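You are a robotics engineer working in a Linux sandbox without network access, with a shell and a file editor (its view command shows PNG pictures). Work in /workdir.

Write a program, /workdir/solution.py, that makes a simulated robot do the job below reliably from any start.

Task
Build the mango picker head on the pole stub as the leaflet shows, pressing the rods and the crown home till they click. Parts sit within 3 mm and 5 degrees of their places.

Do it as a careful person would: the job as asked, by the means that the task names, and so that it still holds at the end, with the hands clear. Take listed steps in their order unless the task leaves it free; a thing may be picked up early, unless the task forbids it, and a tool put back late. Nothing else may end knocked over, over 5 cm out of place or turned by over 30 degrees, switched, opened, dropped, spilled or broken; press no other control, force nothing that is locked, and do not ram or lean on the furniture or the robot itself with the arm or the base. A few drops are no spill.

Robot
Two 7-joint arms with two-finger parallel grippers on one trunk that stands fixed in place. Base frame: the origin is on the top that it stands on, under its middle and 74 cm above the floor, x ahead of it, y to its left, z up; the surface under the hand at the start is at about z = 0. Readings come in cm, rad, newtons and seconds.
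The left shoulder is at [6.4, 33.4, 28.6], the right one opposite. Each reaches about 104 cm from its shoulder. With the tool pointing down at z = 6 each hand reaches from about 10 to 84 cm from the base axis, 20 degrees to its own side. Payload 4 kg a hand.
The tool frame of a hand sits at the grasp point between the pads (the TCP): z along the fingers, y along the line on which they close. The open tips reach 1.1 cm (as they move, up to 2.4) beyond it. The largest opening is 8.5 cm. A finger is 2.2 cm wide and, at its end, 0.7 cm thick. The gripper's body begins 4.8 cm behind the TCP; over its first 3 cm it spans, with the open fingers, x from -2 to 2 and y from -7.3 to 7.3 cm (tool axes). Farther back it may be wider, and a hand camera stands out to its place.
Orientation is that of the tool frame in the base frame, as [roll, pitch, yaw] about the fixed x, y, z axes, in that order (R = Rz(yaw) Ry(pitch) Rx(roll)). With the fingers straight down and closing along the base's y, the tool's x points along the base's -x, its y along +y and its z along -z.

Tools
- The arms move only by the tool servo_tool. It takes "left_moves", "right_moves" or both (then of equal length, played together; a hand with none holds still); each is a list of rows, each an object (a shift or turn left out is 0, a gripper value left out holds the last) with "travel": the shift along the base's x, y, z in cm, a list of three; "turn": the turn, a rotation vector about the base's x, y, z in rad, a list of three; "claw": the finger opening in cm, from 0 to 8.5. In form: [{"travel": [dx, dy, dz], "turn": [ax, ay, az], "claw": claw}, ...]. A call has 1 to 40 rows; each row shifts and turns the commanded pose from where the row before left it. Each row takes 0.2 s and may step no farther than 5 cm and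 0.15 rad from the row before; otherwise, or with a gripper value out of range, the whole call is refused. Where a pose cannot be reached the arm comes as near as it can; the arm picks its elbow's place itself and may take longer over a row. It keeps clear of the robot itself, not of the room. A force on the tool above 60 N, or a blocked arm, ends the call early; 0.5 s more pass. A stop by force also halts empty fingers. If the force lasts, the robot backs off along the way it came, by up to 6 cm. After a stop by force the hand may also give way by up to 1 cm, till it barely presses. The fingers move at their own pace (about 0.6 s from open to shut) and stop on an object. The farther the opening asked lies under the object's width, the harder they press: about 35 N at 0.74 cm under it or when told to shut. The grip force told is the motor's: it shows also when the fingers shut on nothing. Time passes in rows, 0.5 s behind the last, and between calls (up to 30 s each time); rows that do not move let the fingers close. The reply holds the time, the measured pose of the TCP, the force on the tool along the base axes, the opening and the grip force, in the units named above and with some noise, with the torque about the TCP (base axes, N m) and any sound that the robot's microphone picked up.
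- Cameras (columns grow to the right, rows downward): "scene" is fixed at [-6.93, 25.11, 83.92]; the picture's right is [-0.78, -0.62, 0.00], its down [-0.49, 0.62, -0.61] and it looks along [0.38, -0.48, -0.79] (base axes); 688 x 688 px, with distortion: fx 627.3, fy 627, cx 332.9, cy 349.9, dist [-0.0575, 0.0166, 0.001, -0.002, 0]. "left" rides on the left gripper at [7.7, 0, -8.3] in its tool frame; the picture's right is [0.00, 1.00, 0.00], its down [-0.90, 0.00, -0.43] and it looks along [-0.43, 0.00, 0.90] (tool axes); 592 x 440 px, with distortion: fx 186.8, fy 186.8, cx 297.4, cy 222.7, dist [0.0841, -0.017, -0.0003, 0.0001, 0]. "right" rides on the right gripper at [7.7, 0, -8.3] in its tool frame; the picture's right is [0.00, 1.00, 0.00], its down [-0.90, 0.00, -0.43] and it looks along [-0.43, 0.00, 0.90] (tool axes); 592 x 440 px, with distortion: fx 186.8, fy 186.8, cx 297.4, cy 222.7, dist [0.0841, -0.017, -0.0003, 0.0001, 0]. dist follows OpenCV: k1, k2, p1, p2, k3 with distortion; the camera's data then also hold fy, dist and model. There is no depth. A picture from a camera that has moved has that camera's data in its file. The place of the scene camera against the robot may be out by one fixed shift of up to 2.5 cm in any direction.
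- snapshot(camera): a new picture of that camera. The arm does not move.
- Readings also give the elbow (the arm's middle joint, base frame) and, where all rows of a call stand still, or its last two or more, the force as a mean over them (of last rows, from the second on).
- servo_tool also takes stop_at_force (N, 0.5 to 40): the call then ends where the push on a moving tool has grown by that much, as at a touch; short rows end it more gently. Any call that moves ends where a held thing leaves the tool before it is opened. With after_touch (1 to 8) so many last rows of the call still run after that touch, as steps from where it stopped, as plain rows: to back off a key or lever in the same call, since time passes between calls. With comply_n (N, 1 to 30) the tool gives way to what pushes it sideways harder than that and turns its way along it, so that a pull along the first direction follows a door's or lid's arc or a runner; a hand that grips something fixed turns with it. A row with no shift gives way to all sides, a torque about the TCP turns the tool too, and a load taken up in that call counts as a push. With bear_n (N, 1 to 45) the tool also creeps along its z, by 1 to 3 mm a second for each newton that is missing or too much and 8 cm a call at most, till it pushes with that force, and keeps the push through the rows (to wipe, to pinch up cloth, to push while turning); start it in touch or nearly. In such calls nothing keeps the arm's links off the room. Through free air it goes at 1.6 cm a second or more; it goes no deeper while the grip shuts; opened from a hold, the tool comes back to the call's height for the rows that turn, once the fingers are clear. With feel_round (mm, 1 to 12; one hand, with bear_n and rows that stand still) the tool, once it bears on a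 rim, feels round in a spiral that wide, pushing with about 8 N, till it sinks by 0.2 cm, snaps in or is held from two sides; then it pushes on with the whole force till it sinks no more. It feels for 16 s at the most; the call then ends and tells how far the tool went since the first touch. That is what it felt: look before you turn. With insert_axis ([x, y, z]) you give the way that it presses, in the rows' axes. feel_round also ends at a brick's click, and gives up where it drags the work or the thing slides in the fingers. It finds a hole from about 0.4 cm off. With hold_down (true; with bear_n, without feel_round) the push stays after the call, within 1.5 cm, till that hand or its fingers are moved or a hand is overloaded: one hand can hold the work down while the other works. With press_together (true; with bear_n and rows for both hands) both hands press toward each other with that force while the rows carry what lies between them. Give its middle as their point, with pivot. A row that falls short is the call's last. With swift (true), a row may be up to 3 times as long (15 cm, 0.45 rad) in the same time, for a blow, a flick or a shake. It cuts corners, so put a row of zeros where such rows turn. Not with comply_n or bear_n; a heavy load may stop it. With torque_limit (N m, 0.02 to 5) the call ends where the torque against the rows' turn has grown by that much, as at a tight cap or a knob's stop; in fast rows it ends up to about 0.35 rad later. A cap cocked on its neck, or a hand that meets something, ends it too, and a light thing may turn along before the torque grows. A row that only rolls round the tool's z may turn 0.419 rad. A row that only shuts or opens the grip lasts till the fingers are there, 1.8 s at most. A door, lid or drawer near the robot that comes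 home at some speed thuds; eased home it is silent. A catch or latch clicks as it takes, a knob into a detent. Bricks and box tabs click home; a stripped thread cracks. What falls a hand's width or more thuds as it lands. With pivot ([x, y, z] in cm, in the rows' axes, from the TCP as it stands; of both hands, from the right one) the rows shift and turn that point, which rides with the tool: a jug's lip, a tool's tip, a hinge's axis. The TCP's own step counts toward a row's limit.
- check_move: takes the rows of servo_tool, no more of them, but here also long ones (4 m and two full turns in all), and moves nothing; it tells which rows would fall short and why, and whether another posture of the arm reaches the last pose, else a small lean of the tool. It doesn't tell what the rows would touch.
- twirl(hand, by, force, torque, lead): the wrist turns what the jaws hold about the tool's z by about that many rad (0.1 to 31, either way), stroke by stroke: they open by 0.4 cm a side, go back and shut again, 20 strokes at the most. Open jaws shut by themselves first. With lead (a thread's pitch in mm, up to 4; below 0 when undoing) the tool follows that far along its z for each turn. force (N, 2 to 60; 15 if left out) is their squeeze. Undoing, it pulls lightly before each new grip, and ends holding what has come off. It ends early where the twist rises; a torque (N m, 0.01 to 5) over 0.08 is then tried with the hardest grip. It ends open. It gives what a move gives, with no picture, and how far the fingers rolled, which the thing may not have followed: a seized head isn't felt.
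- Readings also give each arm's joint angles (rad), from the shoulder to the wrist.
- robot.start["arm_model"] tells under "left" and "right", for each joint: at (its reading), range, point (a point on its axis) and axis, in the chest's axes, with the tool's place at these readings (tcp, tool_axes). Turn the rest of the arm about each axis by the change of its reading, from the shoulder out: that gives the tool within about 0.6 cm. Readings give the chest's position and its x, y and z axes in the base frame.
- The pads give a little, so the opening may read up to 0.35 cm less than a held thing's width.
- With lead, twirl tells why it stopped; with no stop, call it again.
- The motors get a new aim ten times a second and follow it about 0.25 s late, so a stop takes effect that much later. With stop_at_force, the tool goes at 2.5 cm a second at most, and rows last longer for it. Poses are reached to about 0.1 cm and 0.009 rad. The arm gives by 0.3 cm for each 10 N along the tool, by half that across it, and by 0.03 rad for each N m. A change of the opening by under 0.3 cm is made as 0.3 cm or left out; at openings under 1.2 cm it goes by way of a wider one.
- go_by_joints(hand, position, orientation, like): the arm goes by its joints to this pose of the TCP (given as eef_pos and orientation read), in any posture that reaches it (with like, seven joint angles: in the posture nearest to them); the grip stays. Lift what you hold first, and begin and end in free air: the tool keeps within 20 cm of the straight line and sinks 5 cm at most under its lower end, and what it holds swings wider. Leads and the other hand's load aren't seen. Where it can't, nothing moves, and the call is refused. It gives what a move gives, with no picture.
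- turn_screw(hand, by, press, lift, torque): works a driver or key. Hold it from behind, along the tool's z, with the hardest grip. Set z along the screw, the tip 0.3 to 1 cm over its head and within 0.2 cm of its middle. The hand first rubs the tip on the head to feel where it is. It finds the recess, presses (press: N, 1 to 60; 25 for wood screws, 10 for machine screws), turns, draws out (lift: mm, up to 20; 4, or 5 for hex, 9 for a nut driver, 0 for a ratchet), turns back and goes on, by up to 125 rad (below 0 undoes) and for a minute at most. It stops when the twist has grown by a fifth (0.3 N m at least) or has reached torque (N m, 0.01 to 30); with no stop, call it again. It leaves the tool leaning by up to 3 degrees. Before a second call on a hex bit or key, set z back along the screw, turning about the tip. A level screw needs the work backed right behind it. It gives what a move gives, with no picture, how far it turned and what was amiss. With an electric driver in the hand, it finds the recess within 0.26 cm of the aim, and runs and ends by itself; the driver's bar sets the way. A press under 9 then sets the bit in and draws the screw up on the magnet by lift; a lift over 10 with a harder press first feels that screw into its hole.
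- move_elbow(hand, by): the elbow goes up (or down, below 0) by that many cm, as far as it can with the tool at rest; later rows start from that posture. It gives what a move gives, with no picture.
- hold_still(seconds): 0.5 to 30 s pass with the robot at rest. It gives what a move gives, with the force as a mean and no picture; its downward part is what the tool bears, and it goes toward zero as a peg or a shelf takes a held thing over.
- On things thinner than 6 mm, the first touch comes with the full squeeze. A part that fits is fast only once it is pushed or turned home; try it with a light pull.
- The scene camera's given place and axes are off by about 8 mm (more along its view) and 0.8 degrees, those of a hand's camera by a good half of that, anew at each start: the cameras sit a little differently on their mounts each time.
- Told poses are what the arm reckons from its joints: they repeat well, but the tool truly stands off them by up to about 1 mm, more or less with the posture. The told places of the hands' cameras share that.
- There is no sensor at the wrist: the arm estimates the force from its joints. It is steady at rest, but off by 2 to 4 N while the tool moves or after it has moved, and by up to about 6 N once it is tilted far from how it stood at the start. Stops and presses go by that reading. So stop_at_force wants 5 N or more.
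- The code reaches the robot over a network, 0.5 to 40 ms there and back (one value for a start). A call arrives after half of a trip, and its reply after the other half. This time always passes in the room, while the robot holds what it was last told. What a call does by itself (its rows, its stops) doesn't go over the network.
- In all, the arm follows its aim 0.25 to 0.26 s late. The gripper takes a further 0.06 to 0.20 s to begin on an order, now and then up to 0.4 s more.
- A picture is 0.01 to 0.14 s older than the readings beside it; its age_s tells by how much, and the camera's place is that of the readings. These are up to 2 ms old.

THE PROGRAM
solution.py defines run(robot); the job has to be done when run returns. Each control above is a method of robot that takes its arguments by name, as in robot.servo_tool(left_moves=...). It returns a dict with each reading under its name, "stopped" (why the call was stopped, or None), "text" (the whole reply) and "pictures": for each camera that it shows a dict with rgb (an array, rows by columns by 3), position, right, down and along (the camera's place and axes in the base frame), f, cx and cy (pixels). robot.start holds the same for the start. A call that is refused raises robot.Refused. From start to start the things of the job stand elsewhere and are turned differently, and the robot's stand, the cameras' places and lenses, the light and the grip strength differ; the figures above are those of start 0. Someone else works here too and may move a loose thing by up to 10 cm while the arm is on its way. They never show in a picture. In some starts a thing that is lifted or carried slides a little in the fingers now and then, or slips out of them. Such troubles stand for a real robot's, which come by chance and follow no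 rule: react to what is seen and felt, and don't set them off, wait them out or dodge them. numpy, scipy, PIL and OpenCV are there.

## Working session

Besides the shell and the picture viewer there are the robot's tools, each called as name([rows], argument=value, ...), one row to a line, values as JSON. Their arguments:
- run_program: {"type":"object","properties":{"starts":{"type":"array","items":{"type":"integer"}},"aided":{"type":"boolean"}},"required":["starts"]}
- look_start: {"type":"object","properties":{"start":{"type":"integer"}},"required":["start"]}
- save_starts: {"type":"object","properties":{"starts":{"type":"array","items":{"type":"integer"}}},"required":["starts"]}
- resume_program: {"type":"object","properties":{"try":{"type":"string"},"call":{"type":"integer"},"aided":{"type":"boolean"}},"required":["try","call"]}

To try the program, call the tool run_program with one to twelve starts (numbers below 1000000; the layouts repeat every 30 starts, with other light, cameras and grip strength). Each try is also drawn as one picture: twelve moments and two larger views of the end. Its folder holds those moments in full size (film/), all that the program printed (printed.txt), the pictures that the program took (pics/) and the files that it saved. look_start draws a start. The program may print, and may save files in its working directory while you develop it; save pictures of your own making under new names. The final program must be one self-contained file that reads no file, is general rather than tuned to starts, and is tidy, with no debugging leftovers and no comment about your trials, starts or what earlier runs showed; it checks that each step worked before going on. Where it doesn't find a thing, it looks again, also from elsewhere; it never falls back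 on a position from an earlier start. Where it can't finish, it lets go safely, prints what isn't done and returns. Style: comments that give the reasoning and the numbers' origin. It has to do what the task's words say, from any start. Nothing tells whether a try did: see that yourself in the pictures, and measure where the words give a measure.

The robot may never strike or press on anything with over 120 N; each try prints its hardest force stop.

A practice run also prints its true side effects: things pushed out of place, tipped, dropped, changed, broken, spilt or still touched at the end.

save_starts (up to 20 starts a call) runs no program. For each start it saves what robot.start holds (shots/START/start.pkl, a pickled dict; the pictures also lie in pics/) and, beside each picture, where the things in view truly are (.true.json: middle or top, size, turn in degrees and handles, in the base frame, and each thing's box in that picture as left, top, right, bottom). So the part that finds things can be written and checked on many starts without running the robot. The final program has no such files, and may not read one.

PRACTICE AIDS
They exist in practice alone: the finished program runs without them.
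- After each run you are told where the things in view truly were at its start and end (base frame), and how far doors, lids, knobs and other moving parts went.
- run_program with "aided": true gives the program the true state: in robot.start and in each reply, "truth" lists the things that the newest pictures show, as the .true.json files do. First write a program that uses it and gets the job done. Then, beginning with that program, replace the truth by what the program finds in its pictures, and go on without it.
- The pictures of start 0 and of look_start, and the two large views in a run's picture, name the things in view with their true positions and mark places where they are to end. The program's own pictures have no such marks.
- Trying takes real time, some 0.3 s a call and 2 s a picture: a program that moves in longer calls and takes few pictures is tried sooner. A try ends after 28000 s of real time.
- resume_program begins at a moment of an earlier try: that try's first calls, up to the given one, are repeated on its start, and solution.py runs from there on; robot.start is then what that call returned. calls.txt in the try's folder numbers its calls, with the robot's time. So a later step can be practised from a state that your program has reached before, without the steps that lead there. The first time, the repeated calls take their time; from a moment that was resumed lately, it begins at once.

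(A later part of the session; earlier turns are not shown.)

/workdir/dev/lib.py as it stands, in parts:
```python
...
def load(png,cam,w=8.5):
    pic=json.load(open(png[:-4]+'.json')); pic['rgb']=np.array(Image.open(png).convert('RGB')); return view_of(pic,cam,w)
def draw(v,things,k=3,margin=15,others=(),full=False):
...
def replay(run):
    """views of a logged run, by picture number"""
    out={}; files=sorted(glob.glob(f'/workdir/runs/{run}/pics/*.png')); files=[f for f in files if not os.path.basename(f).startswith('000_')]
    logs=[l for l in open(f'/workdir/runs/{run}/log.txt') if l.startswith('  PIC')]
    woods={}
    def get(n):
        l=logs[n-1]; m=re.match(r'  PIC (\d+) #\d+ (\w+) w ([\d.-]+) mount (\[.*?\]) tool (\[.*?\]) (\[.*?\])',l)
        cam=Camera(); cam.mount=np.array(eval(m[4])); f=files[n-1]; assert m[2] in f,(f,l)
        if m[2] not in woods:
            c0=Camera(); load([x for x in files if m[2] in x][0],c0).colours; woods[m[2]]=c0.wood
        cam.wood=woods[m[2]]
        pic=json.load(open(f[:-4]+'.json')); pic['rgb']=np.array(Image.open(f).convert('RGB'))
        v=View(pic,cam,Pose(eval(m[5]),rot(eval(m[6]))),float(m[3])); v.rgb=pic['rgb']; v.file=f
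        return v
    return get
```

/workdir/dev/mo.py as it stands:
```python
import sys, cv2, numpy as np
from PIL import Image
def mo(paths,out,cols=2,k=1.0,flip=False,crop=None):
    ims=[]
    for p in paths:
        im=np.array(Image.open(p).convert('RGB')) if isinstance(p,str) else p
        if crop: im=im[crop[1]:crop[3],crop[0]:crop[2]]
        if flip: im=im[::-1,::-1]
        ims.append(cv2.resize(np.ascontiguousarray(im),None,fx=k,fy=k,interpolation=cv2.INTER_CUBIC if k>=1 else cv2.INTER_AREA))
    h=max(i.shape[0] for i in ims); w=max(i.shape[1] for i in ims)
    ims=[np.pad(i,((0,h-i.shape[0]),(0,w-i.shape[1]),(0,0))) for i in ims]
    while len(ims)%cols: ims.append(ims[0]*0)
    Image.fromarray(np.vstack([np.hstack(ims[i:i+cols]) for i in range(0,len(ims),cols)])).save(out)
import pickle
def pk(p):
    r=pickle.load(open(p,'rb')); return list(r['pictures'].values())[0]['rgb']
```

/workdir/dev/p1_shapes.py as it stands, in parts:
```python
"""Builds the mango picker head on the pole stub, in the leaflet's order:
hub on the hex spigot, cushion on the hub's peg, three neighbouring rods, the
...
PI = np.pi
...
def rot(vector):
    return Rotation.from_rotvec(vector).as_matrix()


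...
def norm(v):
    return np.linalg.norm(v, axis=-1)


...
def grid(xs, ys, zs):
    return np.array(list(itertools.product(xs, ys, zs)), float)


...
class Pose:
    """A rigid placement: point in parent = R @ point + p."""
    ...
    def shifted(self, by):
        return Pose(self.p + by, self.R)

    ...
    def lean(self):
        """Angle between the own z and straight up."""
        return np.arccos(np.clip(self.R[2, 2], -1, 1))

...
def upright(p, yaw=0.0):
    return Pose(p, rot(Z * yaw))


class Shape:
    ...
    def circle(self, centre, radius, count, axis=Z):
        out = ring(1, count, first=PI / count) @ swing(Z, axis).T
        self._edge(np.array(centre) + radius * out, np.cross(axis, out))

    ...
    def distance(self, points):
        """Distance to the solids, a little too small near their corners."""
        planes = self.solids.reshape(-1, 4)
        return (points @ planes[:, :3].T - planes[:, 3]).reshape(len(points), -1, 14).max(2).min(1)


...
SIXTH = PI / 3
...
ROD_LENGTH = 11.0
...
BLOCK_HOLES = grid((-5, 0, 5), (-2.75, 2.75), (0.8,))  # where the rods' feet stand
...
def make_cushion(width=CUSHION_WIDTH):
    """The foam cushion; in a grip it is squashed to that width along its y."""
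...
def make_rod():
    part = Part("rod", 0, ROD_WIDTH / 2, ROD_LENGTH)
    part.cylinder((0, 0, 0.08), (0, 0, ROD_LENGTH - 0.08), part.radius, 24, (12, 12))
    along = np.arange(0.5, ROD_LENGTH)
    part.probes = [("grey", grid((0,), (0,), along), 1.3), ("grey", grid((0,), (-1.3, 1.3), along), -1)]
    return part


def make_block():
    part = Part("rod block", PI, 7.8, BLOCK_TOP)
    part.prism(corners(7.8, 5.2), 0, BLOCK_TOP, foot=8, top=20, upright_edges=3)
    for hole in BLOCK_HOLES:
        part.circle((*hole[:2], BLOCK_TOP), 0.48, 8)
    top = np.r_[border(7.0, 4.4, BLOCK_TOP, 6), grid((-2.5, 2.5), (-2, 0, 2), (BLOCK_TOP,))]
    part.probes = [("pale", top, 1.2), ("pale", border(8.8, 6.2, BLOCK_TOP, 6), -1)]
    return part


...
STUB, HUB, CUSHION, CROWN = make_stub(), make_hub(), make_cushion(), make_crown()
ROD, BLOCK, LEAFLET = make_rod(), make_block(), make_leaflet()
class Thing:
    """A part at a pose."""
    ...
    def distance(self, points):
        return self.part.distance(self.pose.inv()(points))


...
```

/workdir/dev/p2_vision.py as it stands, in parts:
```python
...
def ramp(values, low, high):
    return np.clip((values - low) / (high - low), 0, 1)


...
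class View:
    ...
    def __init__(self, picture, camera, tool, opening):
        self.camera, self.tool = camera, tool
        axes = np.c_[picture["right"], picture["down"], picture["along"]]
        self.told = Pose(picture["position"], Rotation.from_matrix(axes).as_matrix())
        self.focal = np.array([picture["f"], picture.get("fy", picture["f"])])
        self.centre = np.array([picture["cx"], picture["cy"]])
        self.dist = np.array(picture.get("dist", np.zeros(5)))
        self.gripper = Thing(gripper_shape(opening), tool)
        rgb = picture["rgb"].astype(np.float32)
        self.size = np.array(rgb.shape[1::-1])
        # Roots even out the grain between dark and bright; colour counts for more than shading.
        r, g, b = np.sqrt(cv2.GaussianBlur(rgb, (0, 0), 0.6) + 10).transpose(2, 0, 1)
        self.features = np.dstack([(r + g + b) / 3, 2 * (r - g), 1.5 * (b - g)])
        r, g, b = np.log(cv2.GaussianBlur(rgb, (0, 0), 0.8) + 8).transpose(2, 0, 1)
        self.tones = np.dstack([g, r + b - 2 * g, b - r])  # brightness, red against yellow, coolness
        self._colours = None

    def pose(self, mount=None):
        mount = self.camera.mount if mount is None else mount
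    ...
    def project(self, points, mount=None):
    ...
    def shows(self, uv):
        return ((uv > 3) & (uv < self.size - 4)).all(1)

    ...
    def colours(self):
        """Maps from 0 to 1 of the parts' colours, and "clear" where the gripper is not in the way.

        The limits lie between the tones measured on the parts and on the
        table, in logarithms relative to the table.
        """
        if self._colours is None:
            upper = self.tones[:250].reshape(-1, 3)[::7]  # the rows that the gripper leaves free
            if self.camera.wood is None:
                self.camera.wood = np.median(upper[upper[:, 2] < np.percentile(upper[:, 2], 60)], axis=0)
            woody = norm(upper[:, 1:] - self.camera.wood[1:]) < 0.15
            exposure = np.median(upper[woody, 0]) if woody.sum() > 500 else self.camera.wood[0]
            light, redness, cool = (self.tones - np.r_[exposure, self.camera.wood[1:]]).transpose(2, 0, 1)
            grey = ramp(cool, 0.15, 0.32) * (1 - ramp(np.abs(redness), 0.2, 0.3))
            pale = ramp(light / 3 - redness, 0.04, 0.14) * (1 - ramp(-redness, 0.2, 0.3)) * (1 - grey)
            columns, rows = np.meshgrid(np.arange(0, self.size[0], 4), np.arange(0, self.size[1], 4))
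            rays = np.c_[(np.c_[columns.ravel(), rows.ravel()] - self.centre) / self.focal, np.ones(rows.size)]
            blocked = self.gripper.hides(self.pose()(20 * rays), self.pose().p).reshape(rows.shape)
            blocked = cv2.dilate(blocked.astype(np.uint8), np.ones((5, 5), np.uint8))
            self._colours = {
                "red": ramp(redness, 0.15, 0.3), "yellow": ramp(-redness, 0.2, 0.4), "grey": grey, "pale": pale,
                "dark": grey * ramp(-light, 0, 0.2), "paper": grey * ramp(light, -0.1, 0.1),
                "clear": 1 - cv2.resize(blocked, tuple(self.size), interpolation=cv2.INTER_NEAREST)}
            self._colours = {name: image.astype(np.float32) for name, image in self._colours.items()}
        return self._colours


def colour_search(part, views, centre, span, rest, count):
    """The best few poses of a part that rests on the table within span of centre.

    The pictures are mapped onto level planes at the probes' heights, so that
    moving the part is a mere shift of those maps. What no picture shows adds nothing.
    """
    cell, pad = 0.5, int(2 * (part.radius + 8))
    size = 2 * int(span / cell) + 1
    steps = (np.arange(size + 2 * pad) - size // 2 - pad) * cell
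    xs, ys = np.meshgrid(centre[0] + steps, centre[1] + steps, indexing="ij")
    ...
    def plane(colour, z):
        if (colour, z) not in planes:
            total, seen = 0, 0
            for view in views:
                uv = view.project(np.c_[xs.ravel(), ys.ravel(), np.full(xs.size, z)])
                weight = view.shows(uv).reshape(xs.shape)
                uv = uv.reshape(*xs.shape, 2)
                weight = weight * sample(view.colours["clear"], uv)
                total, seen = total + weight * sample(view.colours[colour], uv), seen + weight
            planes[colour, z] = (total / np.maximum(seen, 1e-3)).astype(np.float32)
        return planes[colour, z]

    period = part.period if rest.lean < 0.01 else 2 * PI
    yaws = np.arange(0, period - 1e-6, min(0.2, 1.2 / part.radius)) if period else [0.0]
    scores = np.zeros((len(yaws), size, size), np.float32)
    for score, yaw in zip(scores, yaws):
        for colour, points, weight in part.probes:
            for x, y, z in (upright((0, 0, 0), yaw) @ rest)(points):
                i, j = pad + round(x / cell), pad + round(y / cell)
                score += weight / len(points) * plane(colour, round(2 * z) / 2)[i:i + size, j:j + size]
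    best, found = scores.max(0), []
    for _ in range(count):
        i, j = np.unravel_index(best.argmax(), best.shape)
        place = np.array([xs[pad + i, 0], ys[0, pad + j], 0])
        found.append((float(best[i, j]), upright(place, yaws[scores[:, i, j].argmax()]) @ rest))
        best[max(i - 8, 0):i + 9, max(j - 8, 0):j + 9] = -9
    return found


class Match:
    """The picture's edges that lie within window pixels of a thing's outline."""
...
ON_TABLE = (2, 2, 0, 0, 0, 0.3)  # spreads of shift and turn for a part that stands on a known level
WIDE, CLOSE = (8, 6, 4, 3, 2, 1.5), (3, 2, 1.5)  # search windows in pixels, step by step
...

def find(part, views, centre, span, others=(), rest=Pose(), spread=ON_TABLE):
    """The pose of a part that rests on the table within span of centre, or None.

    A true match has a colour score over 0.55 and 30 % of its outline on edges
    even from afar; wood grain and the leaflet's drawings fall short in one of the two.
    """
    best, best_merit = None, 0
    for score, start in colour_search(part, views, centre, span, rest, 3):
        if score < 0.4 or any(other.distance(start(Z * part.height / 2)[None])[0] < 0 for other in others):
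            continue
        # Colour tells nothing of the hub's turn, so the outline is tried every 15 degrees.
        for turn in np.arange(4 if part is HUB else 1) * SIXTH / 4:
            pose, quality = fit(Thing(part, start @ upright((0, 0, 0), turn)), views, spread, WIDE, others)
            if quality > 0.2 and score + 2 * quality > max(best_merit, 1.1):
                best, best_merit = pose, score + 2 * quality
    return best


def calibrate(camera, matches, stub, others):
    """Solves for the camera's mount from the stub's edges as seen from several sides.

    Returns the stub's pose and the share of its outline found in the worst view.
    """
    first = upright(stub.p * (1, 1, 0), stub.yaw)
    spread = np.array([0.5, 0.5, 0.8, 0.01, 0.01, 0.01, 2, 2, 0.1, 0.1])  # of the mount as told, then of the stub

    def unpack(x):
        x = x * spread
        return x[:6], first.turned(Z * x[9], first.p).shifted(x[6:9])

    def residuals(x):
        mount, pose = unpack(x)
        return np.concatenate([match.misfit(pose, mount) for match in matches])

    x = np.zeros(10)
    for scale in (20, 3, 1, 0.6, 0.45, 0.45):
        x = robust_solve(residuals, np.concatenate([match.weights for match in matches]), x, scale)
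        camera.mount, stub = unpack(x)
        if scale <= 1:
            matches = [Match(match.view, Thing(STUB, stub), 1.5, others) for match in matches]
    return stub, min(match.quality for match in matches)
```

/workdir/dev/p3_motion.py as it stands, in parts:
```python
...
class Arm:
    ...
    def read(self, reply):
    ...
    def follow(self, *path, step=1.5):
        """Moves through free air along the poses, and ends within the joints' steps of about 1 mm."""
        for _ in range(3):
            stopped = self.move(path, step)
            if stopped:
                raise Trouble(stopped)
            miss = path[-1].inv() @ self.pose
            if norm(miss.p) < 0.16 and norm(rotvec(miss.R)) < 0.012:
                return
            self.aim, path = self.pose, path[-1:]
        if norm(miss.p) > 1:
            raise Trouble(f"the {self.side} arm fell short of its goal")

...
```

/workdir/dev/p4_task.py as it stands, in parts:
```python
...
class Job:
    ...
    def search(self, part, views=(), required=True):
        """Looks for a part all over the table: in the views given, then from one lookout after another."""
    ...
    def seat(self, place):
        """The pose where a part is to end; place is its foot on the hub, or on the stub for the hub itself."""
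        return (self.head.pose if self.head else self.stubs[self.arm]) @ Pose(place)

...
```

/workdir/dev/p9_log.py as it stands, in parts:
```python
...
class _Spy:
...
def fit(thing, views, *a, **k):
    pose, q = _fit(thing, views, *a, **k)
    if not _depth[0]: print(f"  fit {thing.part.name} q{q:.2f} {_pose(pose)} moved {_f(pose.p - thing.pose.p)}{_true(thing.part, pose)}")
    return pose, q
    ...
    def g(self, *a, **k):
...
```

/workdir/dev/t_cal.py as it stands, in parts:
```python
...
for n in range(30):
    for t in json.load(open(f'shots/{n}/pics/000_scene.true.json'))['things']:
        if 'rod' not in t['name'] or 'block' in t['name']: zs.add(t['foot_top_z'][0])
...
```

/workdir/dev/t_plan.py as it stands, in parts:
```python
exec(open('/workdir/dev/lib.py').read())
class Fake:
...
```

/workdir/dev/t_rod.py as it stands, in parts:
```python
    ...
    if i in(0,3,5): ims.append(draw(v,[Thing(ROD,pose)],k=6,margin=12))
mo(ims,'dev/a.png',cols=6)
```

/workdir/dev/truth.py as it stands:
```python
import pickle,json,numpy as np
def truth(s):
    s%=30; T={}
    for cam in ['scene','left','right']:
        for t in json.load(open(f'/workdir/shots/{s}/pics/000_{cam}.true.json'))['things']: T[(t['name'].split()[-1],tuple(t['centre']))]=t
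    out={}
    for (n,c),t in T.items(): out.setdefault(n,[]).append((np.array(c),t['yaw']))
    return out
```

```bash
cd /workdir; export OMP_NUM_THREADS=1; cat > dev/t_cush.py <<'E'
exec(open('dev/lib.py').read())
def mk(r2,z2,n):
    p=make_cushion()
    if n: p.circle((0,0,z2),r2,n)
    return p
res={}; ims=[]
for r in sorted(glob.glob('runs/01[1234]_*')):
    L=open(r+'/log.txt').read().splitlines()
    for i,l in enumerate(L):
        if l.startswith('> check_seat cushion'):
            n=int(L[i+1].split()[1]); m=re.search(r'(\[.*?\]) yaw ([-\d.]+)',L[i+2]); hub=upright(eval(m[1]),np.radians(float(m[2])))
            v=replay(r[5:])(n); seat=hub@Pose(Z*4)
            for key in ((0,0,0),(2.6,3.1,32),(2.5,3.1,32),(2.7,3.1,32)):
                p=mk(*key)
                out=[fit(Thing(p,seat.shifted(Z*dz)),[v],(0.1,0.1,0.3,0.02,0.02,0),WIDE[2:],[Thing(HUB,hub)],pivot=seat.p) for dz in (0,0.6)]
                res.setdefault(key,[]).append([out[0][0].p[2]-seat.p[2],out[0][1],out[1][0].p[2]-seat.p[2],out[1][1]])
            if r[-2:] in('20','16','t0','t4'): ims.append(draw(v,[Thing(CUSHION,seat)],k=5,margin=8))
for k,v in res.items(): v=np.array(v); print(k,'\n',v[:,0].round(1),'\n q',v[:,1].mean().round(2),'q2',v[:,3].mean().round(2),'z2',v[:,2].round(1))
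mo(ims,'dev/a.png',cols=4,k=1)
E
python3 dev/t_cush.py
```

```text
(0, 0, 0) 
 [-0.  -0.1  0.4 -0.1 -0.  -0.1 -0.1 -0.1 -0.1 -0.1 -0.1 -0.1  0.7 -0.2  0.6 -0.1 -0.1 -0.1 -0.  -0.1 -0.1 -0.1] 
 q 0.78 q2 0.74 z2 [ 0.   0.   0.5 -0.1  0.  -0.1  0.2  0.2  0.  -0.  -0.1 -0.1  0.7  0.2  0.6 -0.1 -0.1 -0.  -0.  -0.  -0.  -0. ]
(2.6, 3.1, 32) 
 [ 0.  -0.   0.5 -0.   0.  -0.1 -0.  -0.1 -0.1 -0.1 -0.1 -0.1  0.7 -0.1  0.6 -0.1 -0.1 -0.1 -0.  -0.  -0.  -0. ] 
 q 0.65 q2 0.58 z2 [ 0.   0.   0.5 -0.   0.1 -0.   0.3  0.2  0.3  0.3 -0.  -0.   0.7  0.3  0.7  0.1 -0.  -0.   0.   0.   0.  -0. ]
(2.5, 3.1, 32) 
 [-0.  -0.   0.4 -0.1 -0.  -0.1 -0.  -0.  -0.1 -0.1 -0.1 -0.   0.7 -0.1  0.6 -0.1 -0.1 -0.  -0.  -0.1 -0.  -0. ] 
 q 0.57 q2 0.53 z2 [ 0.   0.1  0.6  0.   0.1  0.   0.2  0.2  0.1  0.3  0.1  0.1  0.8  0.   0.7  0.  -0.   0.1  0.   0.1  0.1  0.1]
(2.7, 3.1, 32) 
 [-0.  -0.1  0.4 -0.1 -0.1 -0.1 -0.1 -0.1 -0.1 -0.1 -0.1 -0.1  0.6 -0.2  0.6 -0.2 -0.1 -0.1 -0.1 -0.1 -0.1 -0.1] 
 q 0.65 q2 0.55 z2 [-0.   0.   0.5  0.1  0.   0.1  0.3  0.2  0.3  0.2  0.3 -0.1  0.6  0.4  0.7  0.4 -0.1 -0.1 -0.  -0.1 -0.   0.2]
```

View /workdir/dev/a.png

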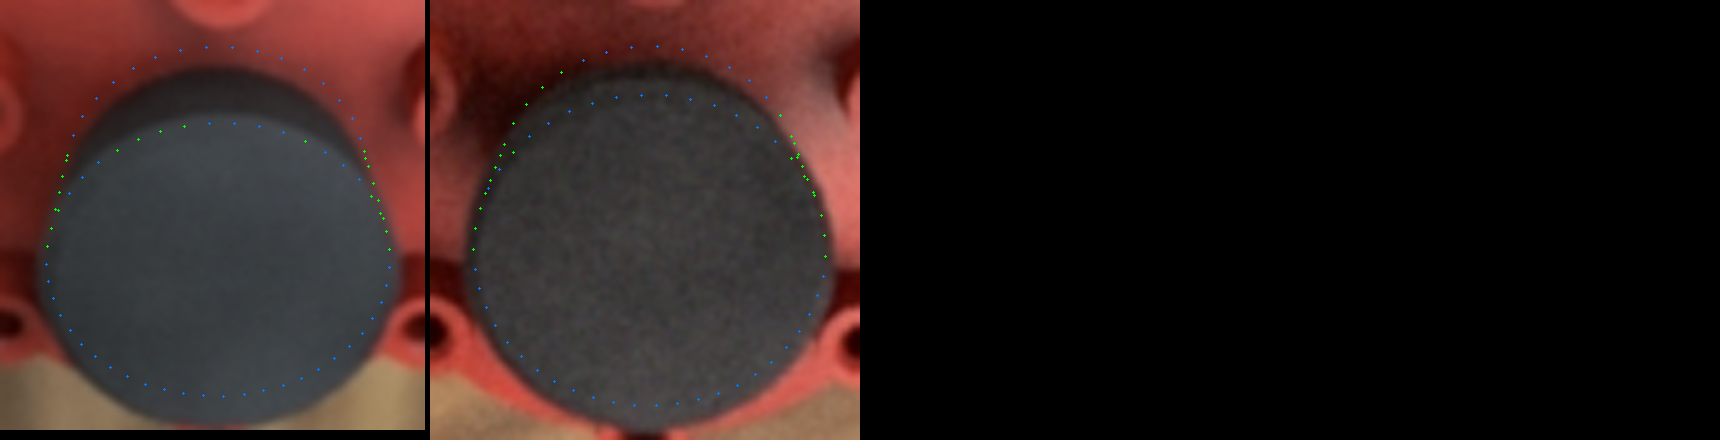

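```bash
cd /workdir; export OMP_NUM_THREADS=1; python3 - <<'E'
s=open('dev/p1_shapes.py').read()
s=s.replace('''    along = np.arange(0.5, ROD_LENGTH)
    part.probes = [("grey", grid((0,), (0,), along), 1.3), ("grey", grid((0,), (-1.3, 1.3), along), -1)]
''','''    part.probes = [("steel", grid((0,), (0,), np.arange(0.25, ROD_LENGTH, 0.5)), 1)]
''')
open('dev/p1_shapes.py','w').write(s)
s=open('dev/p2_vision.py').read()
s=s.replace('''            columns, rows = np.meshgrid''','''            # A rod is a bright line under 13 pixels wide; wood grain stands out by less than 0.2 in blue.
            thin = cv2.morphologyEx(self.blue, cv2.MORPH_TOPHAT, np.ones((13, 13), np.uint8))
            columns, rows = np.meshgrid''')
s=s.replace('''        self._colours = None

    def pose''','''        self.blue = b
        self._colours = None

    def pose''')
s=s.replace('''"paper": grey * ramp(light, -0.1, 0.1),
''','''"paper": grey * ramp(light, -0.1, 0.1),
                "steel": grey * ramp(thin, 0.2, 0.45),
''')
s=s.replace('''def colour_search(''','''def colour_at(views, colour, points, least=1):
    """The mean of a colour at the points over the views that show them; less where fewer than least do."""
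    total, seen = 0, 0
    for view in views:
        uv = view.project(points)
        u, v = np.clip(uv + 0.5, 0, view.size - 1).astype(int).T
        weight = view.shows(uv) * view.colours["clear"][v, u]
        total, seen = total + weight * view.colours[colour][v, u], seen + weight
    return total / np.maximum(seen, least)


def colour_search(''')
a=s.index("            total, seen = 0, 0\n            for view in views:\n                uv = view.project(np.c_[xs"); b=s.index("        return planes[colour, z]")
s=s[:a]+'''            points = np.c_[xs.ravel(), ys.ravel(), np.full(xs.size, z)]
            planes[colour, z] = colour_at(views, colour, points).reshape(xs.shape)
'''+s[b:]
s=s.replace("def colour_search(part, views, centre, span, rest, count):\n    \"\"\"The best few poses of a part that rests on the table","def colour_search(part, views, centre, span):\n    \"\"\"The best three poses, with their scores, of a part that stands on the table")
s=s.replace('''    period = part.period if rest.lean < 0.01 else 2 * PI
    yaws = np.arange(0, period - 1e-6, min(0.2, 1.2 / part.radius)) if period else [0.0]
''','''    yaws = np.arange(0, part.period - 1e-6, min(0.2, 1.2 / part.radius)) if part.period else [0.0]
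''')
s=s.replace("(upright((0, 0, 0), yaw) @ rest)(points)","upright((0, 0, 0), yaw)(points)").replace("for _ in range(count):\n        i, j","for _ in range(3):\n        i, j").replace(".argmax()]) @ rest))",".argmax()])))")
s=s.replace("def find(part, views, centre, span, others=(), rest=Pose(), spread=ON_TABLE):\n    \"\"\"The pose of a part that rests","def find(part, views, centre, span, others=(), spread=ON_TABLE):\n    \"\"\"The pose of a part that stands")
s=s.replace("colour_search(part, views, centre, span, rest, 3)","colour_search(part, views, centre, span)")
s=s.replace('''def calibrate(camera,''','''def colour_guesses(part, views, centre, span, others):
    """Poses of a part in any attitude that its colour suggests, the likeliest first.

    Random points that have the colour from several sides seed random poses,
    the best of which then climb to the best agreement with the probes.
    """
    rng = np.random.default_rng(0)
    colour, marks, _ = part.probes[0]
    points = rng.uniform((-span, -span, 0), (span, span, 1), (10 ** 6, 3)) + centre * (1, 1, 0)
    points[:, 2] = 28 * points[:, 2] ** 2  # up to the top of the head, and densest on the table
    strength = colour_at(views, colour, points, 2)
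    seeds = points[np.argsort(-strength)[:min(np.sum(strength > 0.4), 20000)]]
    for other in others:
        seeds = seeds[other.distance(seeds) > 0.15] if len(seeds) else seeds
    if not len(seeds):
        return []

    def score(R, middles):
        total = 0
        for colour, probes, weight in part.probes:
            points = (probes - Z * part.height / 2) @ R.transpose(0, 2, 1) + middles[:, None]
            values = colour_at(views, colour, points.reshape(-1, 3), 2).reshape(len(R), -1)
            total = total + weight * (values * (points[..., 2] > -0.3)).mean(1)
        return total

    R = Rotation.random(20000, 0).as_matrix()
    R[R[:, 2, 2] < 0, :, 1:] *= -1  # upside down, a part cannot be taken; a rod is the same either way
    middles = rng.choice(seeds, len(R)) - (R @ (rng.choice(marks, len(R)) - Z * part.height / 2)[..., None])[..., 0]
    best = np.argsort(-score(R, middles))[:60]
    R, middles = R[best], middles[best]
    for step in np.geomspace(1, 0.1, 12):
        noise = rng.normal(0, step, (60, 30, 6)) * (np.arange(30) > 0)[:, None]  # the first of each 30 stays put
        R = rot(0.2 * noise[..., 3:].reshape(-1, 3)) @ np.repeat(R, 30, 0)
        middles = (middles[:, None] + noise[..., :3]).reshape(-1, 3)
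        scores = score(R, middles).reshape(60, 30)
        best = 30 * np.arange(60) + scores.argmax(1)
        R, middles = R[best], middles[best]
    guesses = [Pose(middles[k] - R[k, :, 2] * part.height / 2, R[k]) for k in np.argsort(-scores.max(1))
               if scores[k].max() > 0.35]
    if part is ROD:  # of a standing rod only the top is bright
        tops = seeds[seeds[:, 2] > ROD_LENGTH - 0.5]
        return distinct(guesses, part, 6) + distinct([Pose(top - Z * ROD_LENGTH) for top in tops[:300]], part, 6)
    return distinct(guesses, part, 10)


def distinct(poses, part, count):
    """The first count of the poses that differ in place or lean."""
    kept = []
    for pose in poses:
        middle = Z * part.height / 2
        if all(norm(pose(middle) - old(middle)) > 1 or abs(pose.axis @ old.axis) < 0.98 for old in kept):
            kept.append(pose)
    return kept[:count]


def find_fallen(part, views, centre, span, others):
    """The pose of a part that may lie anyhow, also on other things, or None."""
    best, best_quality = None, 0.3
    for guess in colour_guesses(part, views, centre, span, others):
        for turn in np.arange(4 if part is HUB else 1) * SIXTH / 4:
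            start = guess @ upright((0, 0, 0), turn)
            spread = (1, 1, 1, 0.2, 0.2, 0.2 * bool(part.period))
            pose, quality = fit(Thing(part, start), views, spread, WIDE, others, axes=start.R)
            # A mere coincidence of edges does not hold from every side.
            matches = [Match(view, Thing(part, pose), 1.5, others) for view in views]
            shares = [match.quality for match in matches if match.visible.mean() > 0.2]
            inside = any(np.median(other.distance(pose(part.probes[0][1]))) < 0.15 for other in others)
            print("   ", pose(Z * part.height / 2), round(np.degrees(pose.lean)), round(quality, 2), np.round(shares, 2), inside) if VERBOSE else 0
            if len(shares) >= 2 and not inside and (quality + min(shares)) / 2 > best_quality:
                best, best_quality = pose, (quality + min(shares)) / 2
    return best


def calibrate(camera,''')
open('dev/p2_vision.py','w').write(s)
E
cat > dev/t_fall.py <<'E'
exec(open('dev/lib.py').read())
VERBOSE=len(sys.argv)>1
for run in ('015_start18','015_start4','015_start7'):
    L=open(f'runs/{run}/log.txt').read().splitlines(); g=replay(run); known={}; 
    P={'hub':HUB,'cushion':CUSHION,'crown':CROWN,'rod block':BLOCK,'leaflet':LEAFLET,'pole stub':STUB}
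    part=None; strays=[]; nrod=0
    for i,l in enumerate(L):
        m=re.match(r'  (?:find|fit) ([a-z ]+?) (?:in \d+:|q[\d.]+) (\[.*?\]) yaw ([-\d.]+)',l)
        if m and m[1] in P and not (m[1]==part and part!='hub'): known[m[1]]=Thing(P[m[1]],upright(eval(m[2]),np.radians(float(m[3]))))
        if l.startswith('> take'): part=l.split()[2]; nrod+=part=='rod'
        if 'DROPPED' in l:
            spot=np.array(eval(l.split('at ')[1])); pics=[]; j=i+1
            while 'TRUTH' not in L[j] and not L[j].startswith('>'):
                if L[j].startswith('  PIC'): pics.append(int(L[j].split()[1]))
                j+=1
            f=g(pics[-1]).file; T=[t for p in pics for t in json.load(open(g(p).file[:-4]+'.true.json'))] if os.path.exists(f[:-4]+'.true.json') else []
            tr=[x.split('TRUTH')[1][:45] for x in L[j:j+7] if 'TRUTH' in x]
            pt={'rod':ROD,**P}[part]
            others=[t for n,t in known.items() if n!=part]+strays+[Thing(ROD,known['rod block'].pose@Pose(h)) for h in BLOCK_HOLES[nrod:]]
            t=time.time(); pose=find_fallen(pt,[g(p) for p in pics],spot,25,others)
            print(run,part,pics,pose and (pose(Z*pt.height/2).round(2),round(np.degrees(pose.lean))),f'{time.time()-t:.1f}s',[x for x in tr if pose is None or norm(np.array(eval(re.search(r'\[.*?\]',x)[0]))-pose(Z*pt.height/2))<2])
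            if pose and pt is ROD: strays.append(Thing(ROD,pose))
            if pose and pt is CUSHION: known['cushion']=Thing(CUSHION,pose)
E
python3 dev/t_fall.py
```

```text
015_start18 cushion [19, 20, 21] (array([ 33.73, -14.85,  11.55]), 14) 5.7s [' cushion [33.8, -14.8, 11.6] yaw -109.0 tilt ']
015_start18 rod [24, 25, 26] (array([ 53.49, -18.6 ,   7.11]), 49) 4.6s []
015_start18 rod [29, 30, 31] (array([ 33.74, -26.74,   2.62]), 64) 4.8s [' rod [33.9, -26.8, 2.6] yaw 96.0 tilt 115 [-0']
015_start18 rod [34, 35, 36] (array([ 26.42, -20.58,   0.46]), 88) 5.6s [' rod [26.6, -20.5, 0.4] yaw -107.0 tilt 90 [-']
015_start18 rod [40, 41, 42] (array([ 33.65, -27.11,   1.75]), 104) 5.9s [' rod [33.9, -26.8, 2.6] yaw 95.0 tilt 115 [-0']
015_start18 rod [46, 47, 48] (array([ 38.04, -17.53,  14.65]), 1) 4.5s [' rod [38.2, -17.4, 14.6] yaw -100.0 tilt 0 [9']
015_start18 rod [51, 52, 53] (array([ 33.91, -19.82,  14.75]), 0) 4.8s [' rod [34.0, -19.8, 14.6] yaw -102.0 tilt 0 [9']
015_start18 crown [56, 57, 58] (array([41.42,  1.39,  3.43]), 0) 6.5s [' crown [41.5, 1.4, 3.5] yaw 161.0 tilt 0 [0.0']
015_start4 cushion [18, 19, 20] (array([34.26,  4.85, 11.47]), 13) 4.9s [' cushion [34.2, 4.9, 11.6] yaw 1.0 tilt 14 [9']
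015_start4 rod [24, 25, 26] (array([33.03, 17.7 ,  0.48]), 91) 5.6s [' rod [33.2, 17.6, 0.4] yaw -95.0 tilt 90 [0.0']
015_start4 rod [29, 30, 31] (array([30.72, -7.59,  6.39]), 9) 5.0s []
015_start4 rod [34, 35, 36] (array([8.33, 2.61, 4.36]), 37) 5.0s []
015_start4 rod [40, 41, 42] (array([33.85,  0.25, 14.67]), 0) 6.2s [' rod [34.0, 0.2, 14.6] yaw -118.0 tilt 0 [9.1']
015_start4 rod [46, 47, 48] (array([38.02,  2.68, 14.65]), 0) 5.5s [' rod [38.1, 2.6, 14.6] yaw -108.0 tilt 0 [9.1']
015_start4 rod [49, 50, 51] (array([56.95,  6.41,  5.9 ]), 3) 5.1s []
015_start4 crown [52, 53, 54] (array([46.2 , 33.04,  3.57]), 1) 5.2s [' crown [46.6, 32.9, 3.5] yaw -153.0 tilt 0 [0']
015_start7 cushion [16, 17, 18] (array([42.39,  0.77,  0.99]), 4) 6.3s [' cushion [42.3, 1.0, 1.6] yaw -96.0 tilt 0 [0']
015_start7 rod [21, 22, 23] (array([54.54, -4.85,  6.54]), 40) 6.8s []
015_start7 rod [26, 27, 28] (array([ 36.17, -17.92,   6.05]), 5) 6.2s []
015_start7 rod [32, 33, 34] (array([42.8 , -4.18,  0.31]), 92) 4.5s [' rod [42.9, -4.0, 0.4] yaw 91.0 tilt 90 [0.0,']
015_start7 rod [38, 39, 40] (array([29.53,  2.77, 14.78]), 3) 3.3s [' rod [29.7, 2.9, 14.6] yaw -108.0 tilt 4 [9.1']
015_start7 rod [43, 44, 45] (array([ 61.26, -12.51,   8.47]), 6) 3.7s []
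015_start7 rod [48, 49, 50] None 4.3s [' rod [38.3, 13.5, 0.4] yaw -162.0 tilt 90 [-0', ' rod [34.0, 0.2, 14.6] yaw -108.0 tilt 0 [9.1', ' rod [34.3, 1.5, 1.0] yaw 141.0 tilt 90 [0.4,', ' rod [29.8, 2.6, 14.6] yaw -125.0 tilt 0 [9.1', ' rod [42.9, -3.7, 0.4] yaw 90.0 tilt 90 [-0.2']
015_start7 crown [51, 52, 53] (array([30.27, 20.59,  3.5 ]), 0) 7.1s [' crown [30.1, 20.6, 3.5] yaw 72.0 tilt 0 [0.0']
```

```bash
cd /workdir; export OMP_NUM_THREADS=1; python3 dev/t_fall.py v > /tmp/f.txt; awk '/^015/{if($0~/18 rod \[24|4 rod \[29|4 rod \[34|7 rod \[21|7 rod \[43|7 rod \[48|7 cushion/) print buf $1,$2,$3; buf=""; next} {buf=buf $0 "\n"}' /tmp/f.txt | cut -c1-90
```

```text
    [ 56.256 -14.575   3.722] 47 0.38 [0.37 0.35] False
    [ 54.855 -25.231   5.827] 37 0.29 [0.18 0.4 ] False
    [ 54.138 -17.369   5.922] 45 0.31 [0.2  0.41] False
    [ 53.488 -18.6     7.112] 49 0.38 [0.37 0.39] False
    [ 56.029 -15.956   4.258] 41 0.37 [0.27 0.46] False
    [ 52.271 -18.029   9.18 ] 42 0.27 [0.22 0.1 ] False
    [ 29.444 -36.151   6.262] 1 0.76 [0.69 0.69 0.79] True
    [ 31.515 -31.939   6.152] 6 0.54 [0.43 0.65 0.56] True
    [ 36.425 -33.32    6.451] 1 0.86 [0.86 0.6  0.89] True
    [ 31.193 -31.413   6.225] 1 0.79 [0.74 0.71 0.69] True
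    [ 34.742 -38.03    6.226] 1 0.85 [0.92 0.66 0.8 ] True
    [ 31.075 -31.204   6.251] 3 0.88 [0.94 0.71 0.71] True
015_start18 rod [24,
    [32.917 17.803  0.428] 91 0.88 [0.85 0.88 0.86] True
    [ 57.583 -17.275   3.698] 35 0.31 [0.39 0.22] True
    [32.927 17.775  0.485] 88 0.87 [0.85 0.89 0.89] True
    [32.91  17.814  0.399] 88 0.89 [0.85 0.91 0.87] True
    [ 55.243 -15.596   8.78 ] 38 0.44 [0.38 0.53] False
    [ 54.184 -15.027   8.84 ] 31 0.37 [0.24 0.5 ] False
    [ 24.228 -10.016   6.432] 1 0.8 [0.7  0.78 0.88] True
    [5.15  3.133 7.706] 4 0.39 [0.34 0.44] False
    [30.719 -7.591  6.392] 9 0.48 [0.6  0.37 0.46] False
    [46.077  3.591 15.292] 9 0.27 [0.31 0.28] False
    [26.159 -5.798  6.423] 6 0.88 [0.93 0.81 0.94] True
    [50.677  5.568  9.611] 11 0.41 [0.57 0.25] False
015_start4 rod [29,
    [32.97  17.742  0.529] 88 0.86 [0.83 0.92 0.85] True
    [8.333 2.608 4.362] 37 0.56 [0.7  0.43] False
    [ 57.233 -17.11    5.901] 69 0.37 [0.4  0.29] False
    [ 58.79  -17.872   5.292] 70 0.37 [0.43 0.33] False
    [ 57.44  -16.295   8.376] 46 0.34 [0.54 0.12] False
    [ 55.835 -16.022   7.86 ] 30 0.4 [0.26 0.54] False
    [ 24.147 -10.079   6.478] 0 0.88 [0.9  0.75 0.91] True
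    [26.145 -5.843  6.441] 6 0.9 [0.92 0.83 0.95] True
    [26.149 -5.86   6.384] 6 0.91 [0.92 0.79 0.96] True
    [5.288 3.058 6.155] 4 0.35 [0.33 0.37] False
    [49.421  5.468 12.088] 3 0.35 [0.52 0.28 0.02] False
    [6.741 2.94  7.44 ] 6 0.35 [0.34 0.36] False
015_start4 rod [34,
    [42.391  0.766  0.991] 4 0.72 [0.83 0.68 0.68] False
    [42.363  0.786  1.102] 7 0.71 [0.83 0.65 0.67] False
    [42.38   0.775  1.232] 124 0.5 [0.45 0.49 0.56] False
    [42.396  0.763  0.97 ] 3 0.72 [0.84 0.68 0.67] False
    [42.401  0.765  0.967] 3 0.7 [0.82 0.65 0.64] False
    [42.353  0.792  1.133] 6 0.71 [0.81 0.68 0.66] False
    [42.337  0.818  1.202] 0 0.71 [0.84 0.65 0.64] False
    [42.679  0.633  0.856] 19 0.71 [0.82 0.65 0.68] False
    [42.654  0.738  0.795] 16 0.74 [0.85 0.76 0.64] False
    [42.383  0.778  1.04 ] 4 0.72 [0.84 0.67 0.68] False
015_start7 cushion [16,
    [ 54.378 -12.246   7.076] 50 0.34 [0.24 0.45] False
    [ 59.885 -19.755   6.164] 30 0.39 [0.29 0.5 ] False
    [ 63.459 -21.325   5.374] 47 0.31 [0.3  0.33] False
    [ 56.891 -14.84    3.161] 49 0.3 [0.46 0.1 ] False
    [54.543 -4.852  6.538] 40 0.42 [0.35 0.49] False
    [ 59.934 -19.856   4.197] 46 0.36 [0.35 0.41] False
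    [38.234 -7.659  6.276] 1 0.77 [0.87 0.48 0.63] True
    [ 57.487 -11.62   11.858] 1 0.27 [0.35 0.2 ] False
    [ 62.039 -13.72    8.018] 4 0.39 [0.42 0.35] False
    [ 60.269 -13.065  10.447] 7 0.32 [0.31 0.34] False
    [ 60.573 -13.447   9.091] 11 0.29 [0.32 0.25] False
    [ 54.981 -10.754  11.341] 2 0.28 [0.22 0.34] False
015_start7 rod [21,
    [ 63.164 -21.971   3.941] 50 0.5 [0.64 0.14] False
    [ 59.342 -20.187   4.188] 19 0.38 [0.26 0.51] False
    [ 62.147 -21.181   4.394] 53 0.31 [0.34 0.25] False
    [ 59.812 -18.835   8.518] 40 0.37 [0.27 0.48] False
    [ 57.12  -14.444   3.098] 43 0.32 [0.51 0.12] False
    [ 60.267 -20.169   3.538] 41 0.35 [0.27 0.42] False
    [52.63  -9.389 15.946] 9 0.35 [0.31 0.4 ] False
    [ 56.945 -13.042  13.092] 2 0.24 [0.28 0.2 ] False
    [ 61.255 -12.514   8.468] 6 0.36 [0.36 0.37] False
    [ 57.747 -12.206  13.327] 1 0.26 [0.31 0.22] False
    [53.817 -9.034  5.041] 7 0.07 [0.12 0.   0.06] False
    [51.888 -0.862 18.852] 2 0.21 [0.19 0.15 0.3 ] False
015_start7 rod [43,
    [54.169 -3.97   7.477] 43 0.35 [0.37 0.28] True
    [ 55.792 -11.841   4.337] 33 0.3 [0.11 0.51] False
    [ 56.607 -14.803   3.797] 53 0.27 [0.39 0.09] False
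    [ 55.211 -14.115   5.615] 40 0.32 [0.16 0.47] False
    [ 55.615 -13.17    4.757] 50 0.35 [0.22 0.47] False
    [ 56.048 -13.24    3.855] 44 0.35 [0.24 0.46] False
    [59.513 -2.895  8.721] 7 0.3 [0.31 0.26] False
    [61.577 -3.293  6.804] 5 0.32 [0.29 0.29] True
    [45.263  1.424 19.952] 7 0.12 [0.18 0.   0.14] False
    [48.495 -0.532 17.102] 17 0.28 [0.43 0.12] False
    [62.57  -3.21   5.009] 0 0.64 [0.64 0.65] True
    [46.363  0.87  17.187] 3 0.11 [0.19 0.   0.1 ] False
015_start7 rod [48,
```

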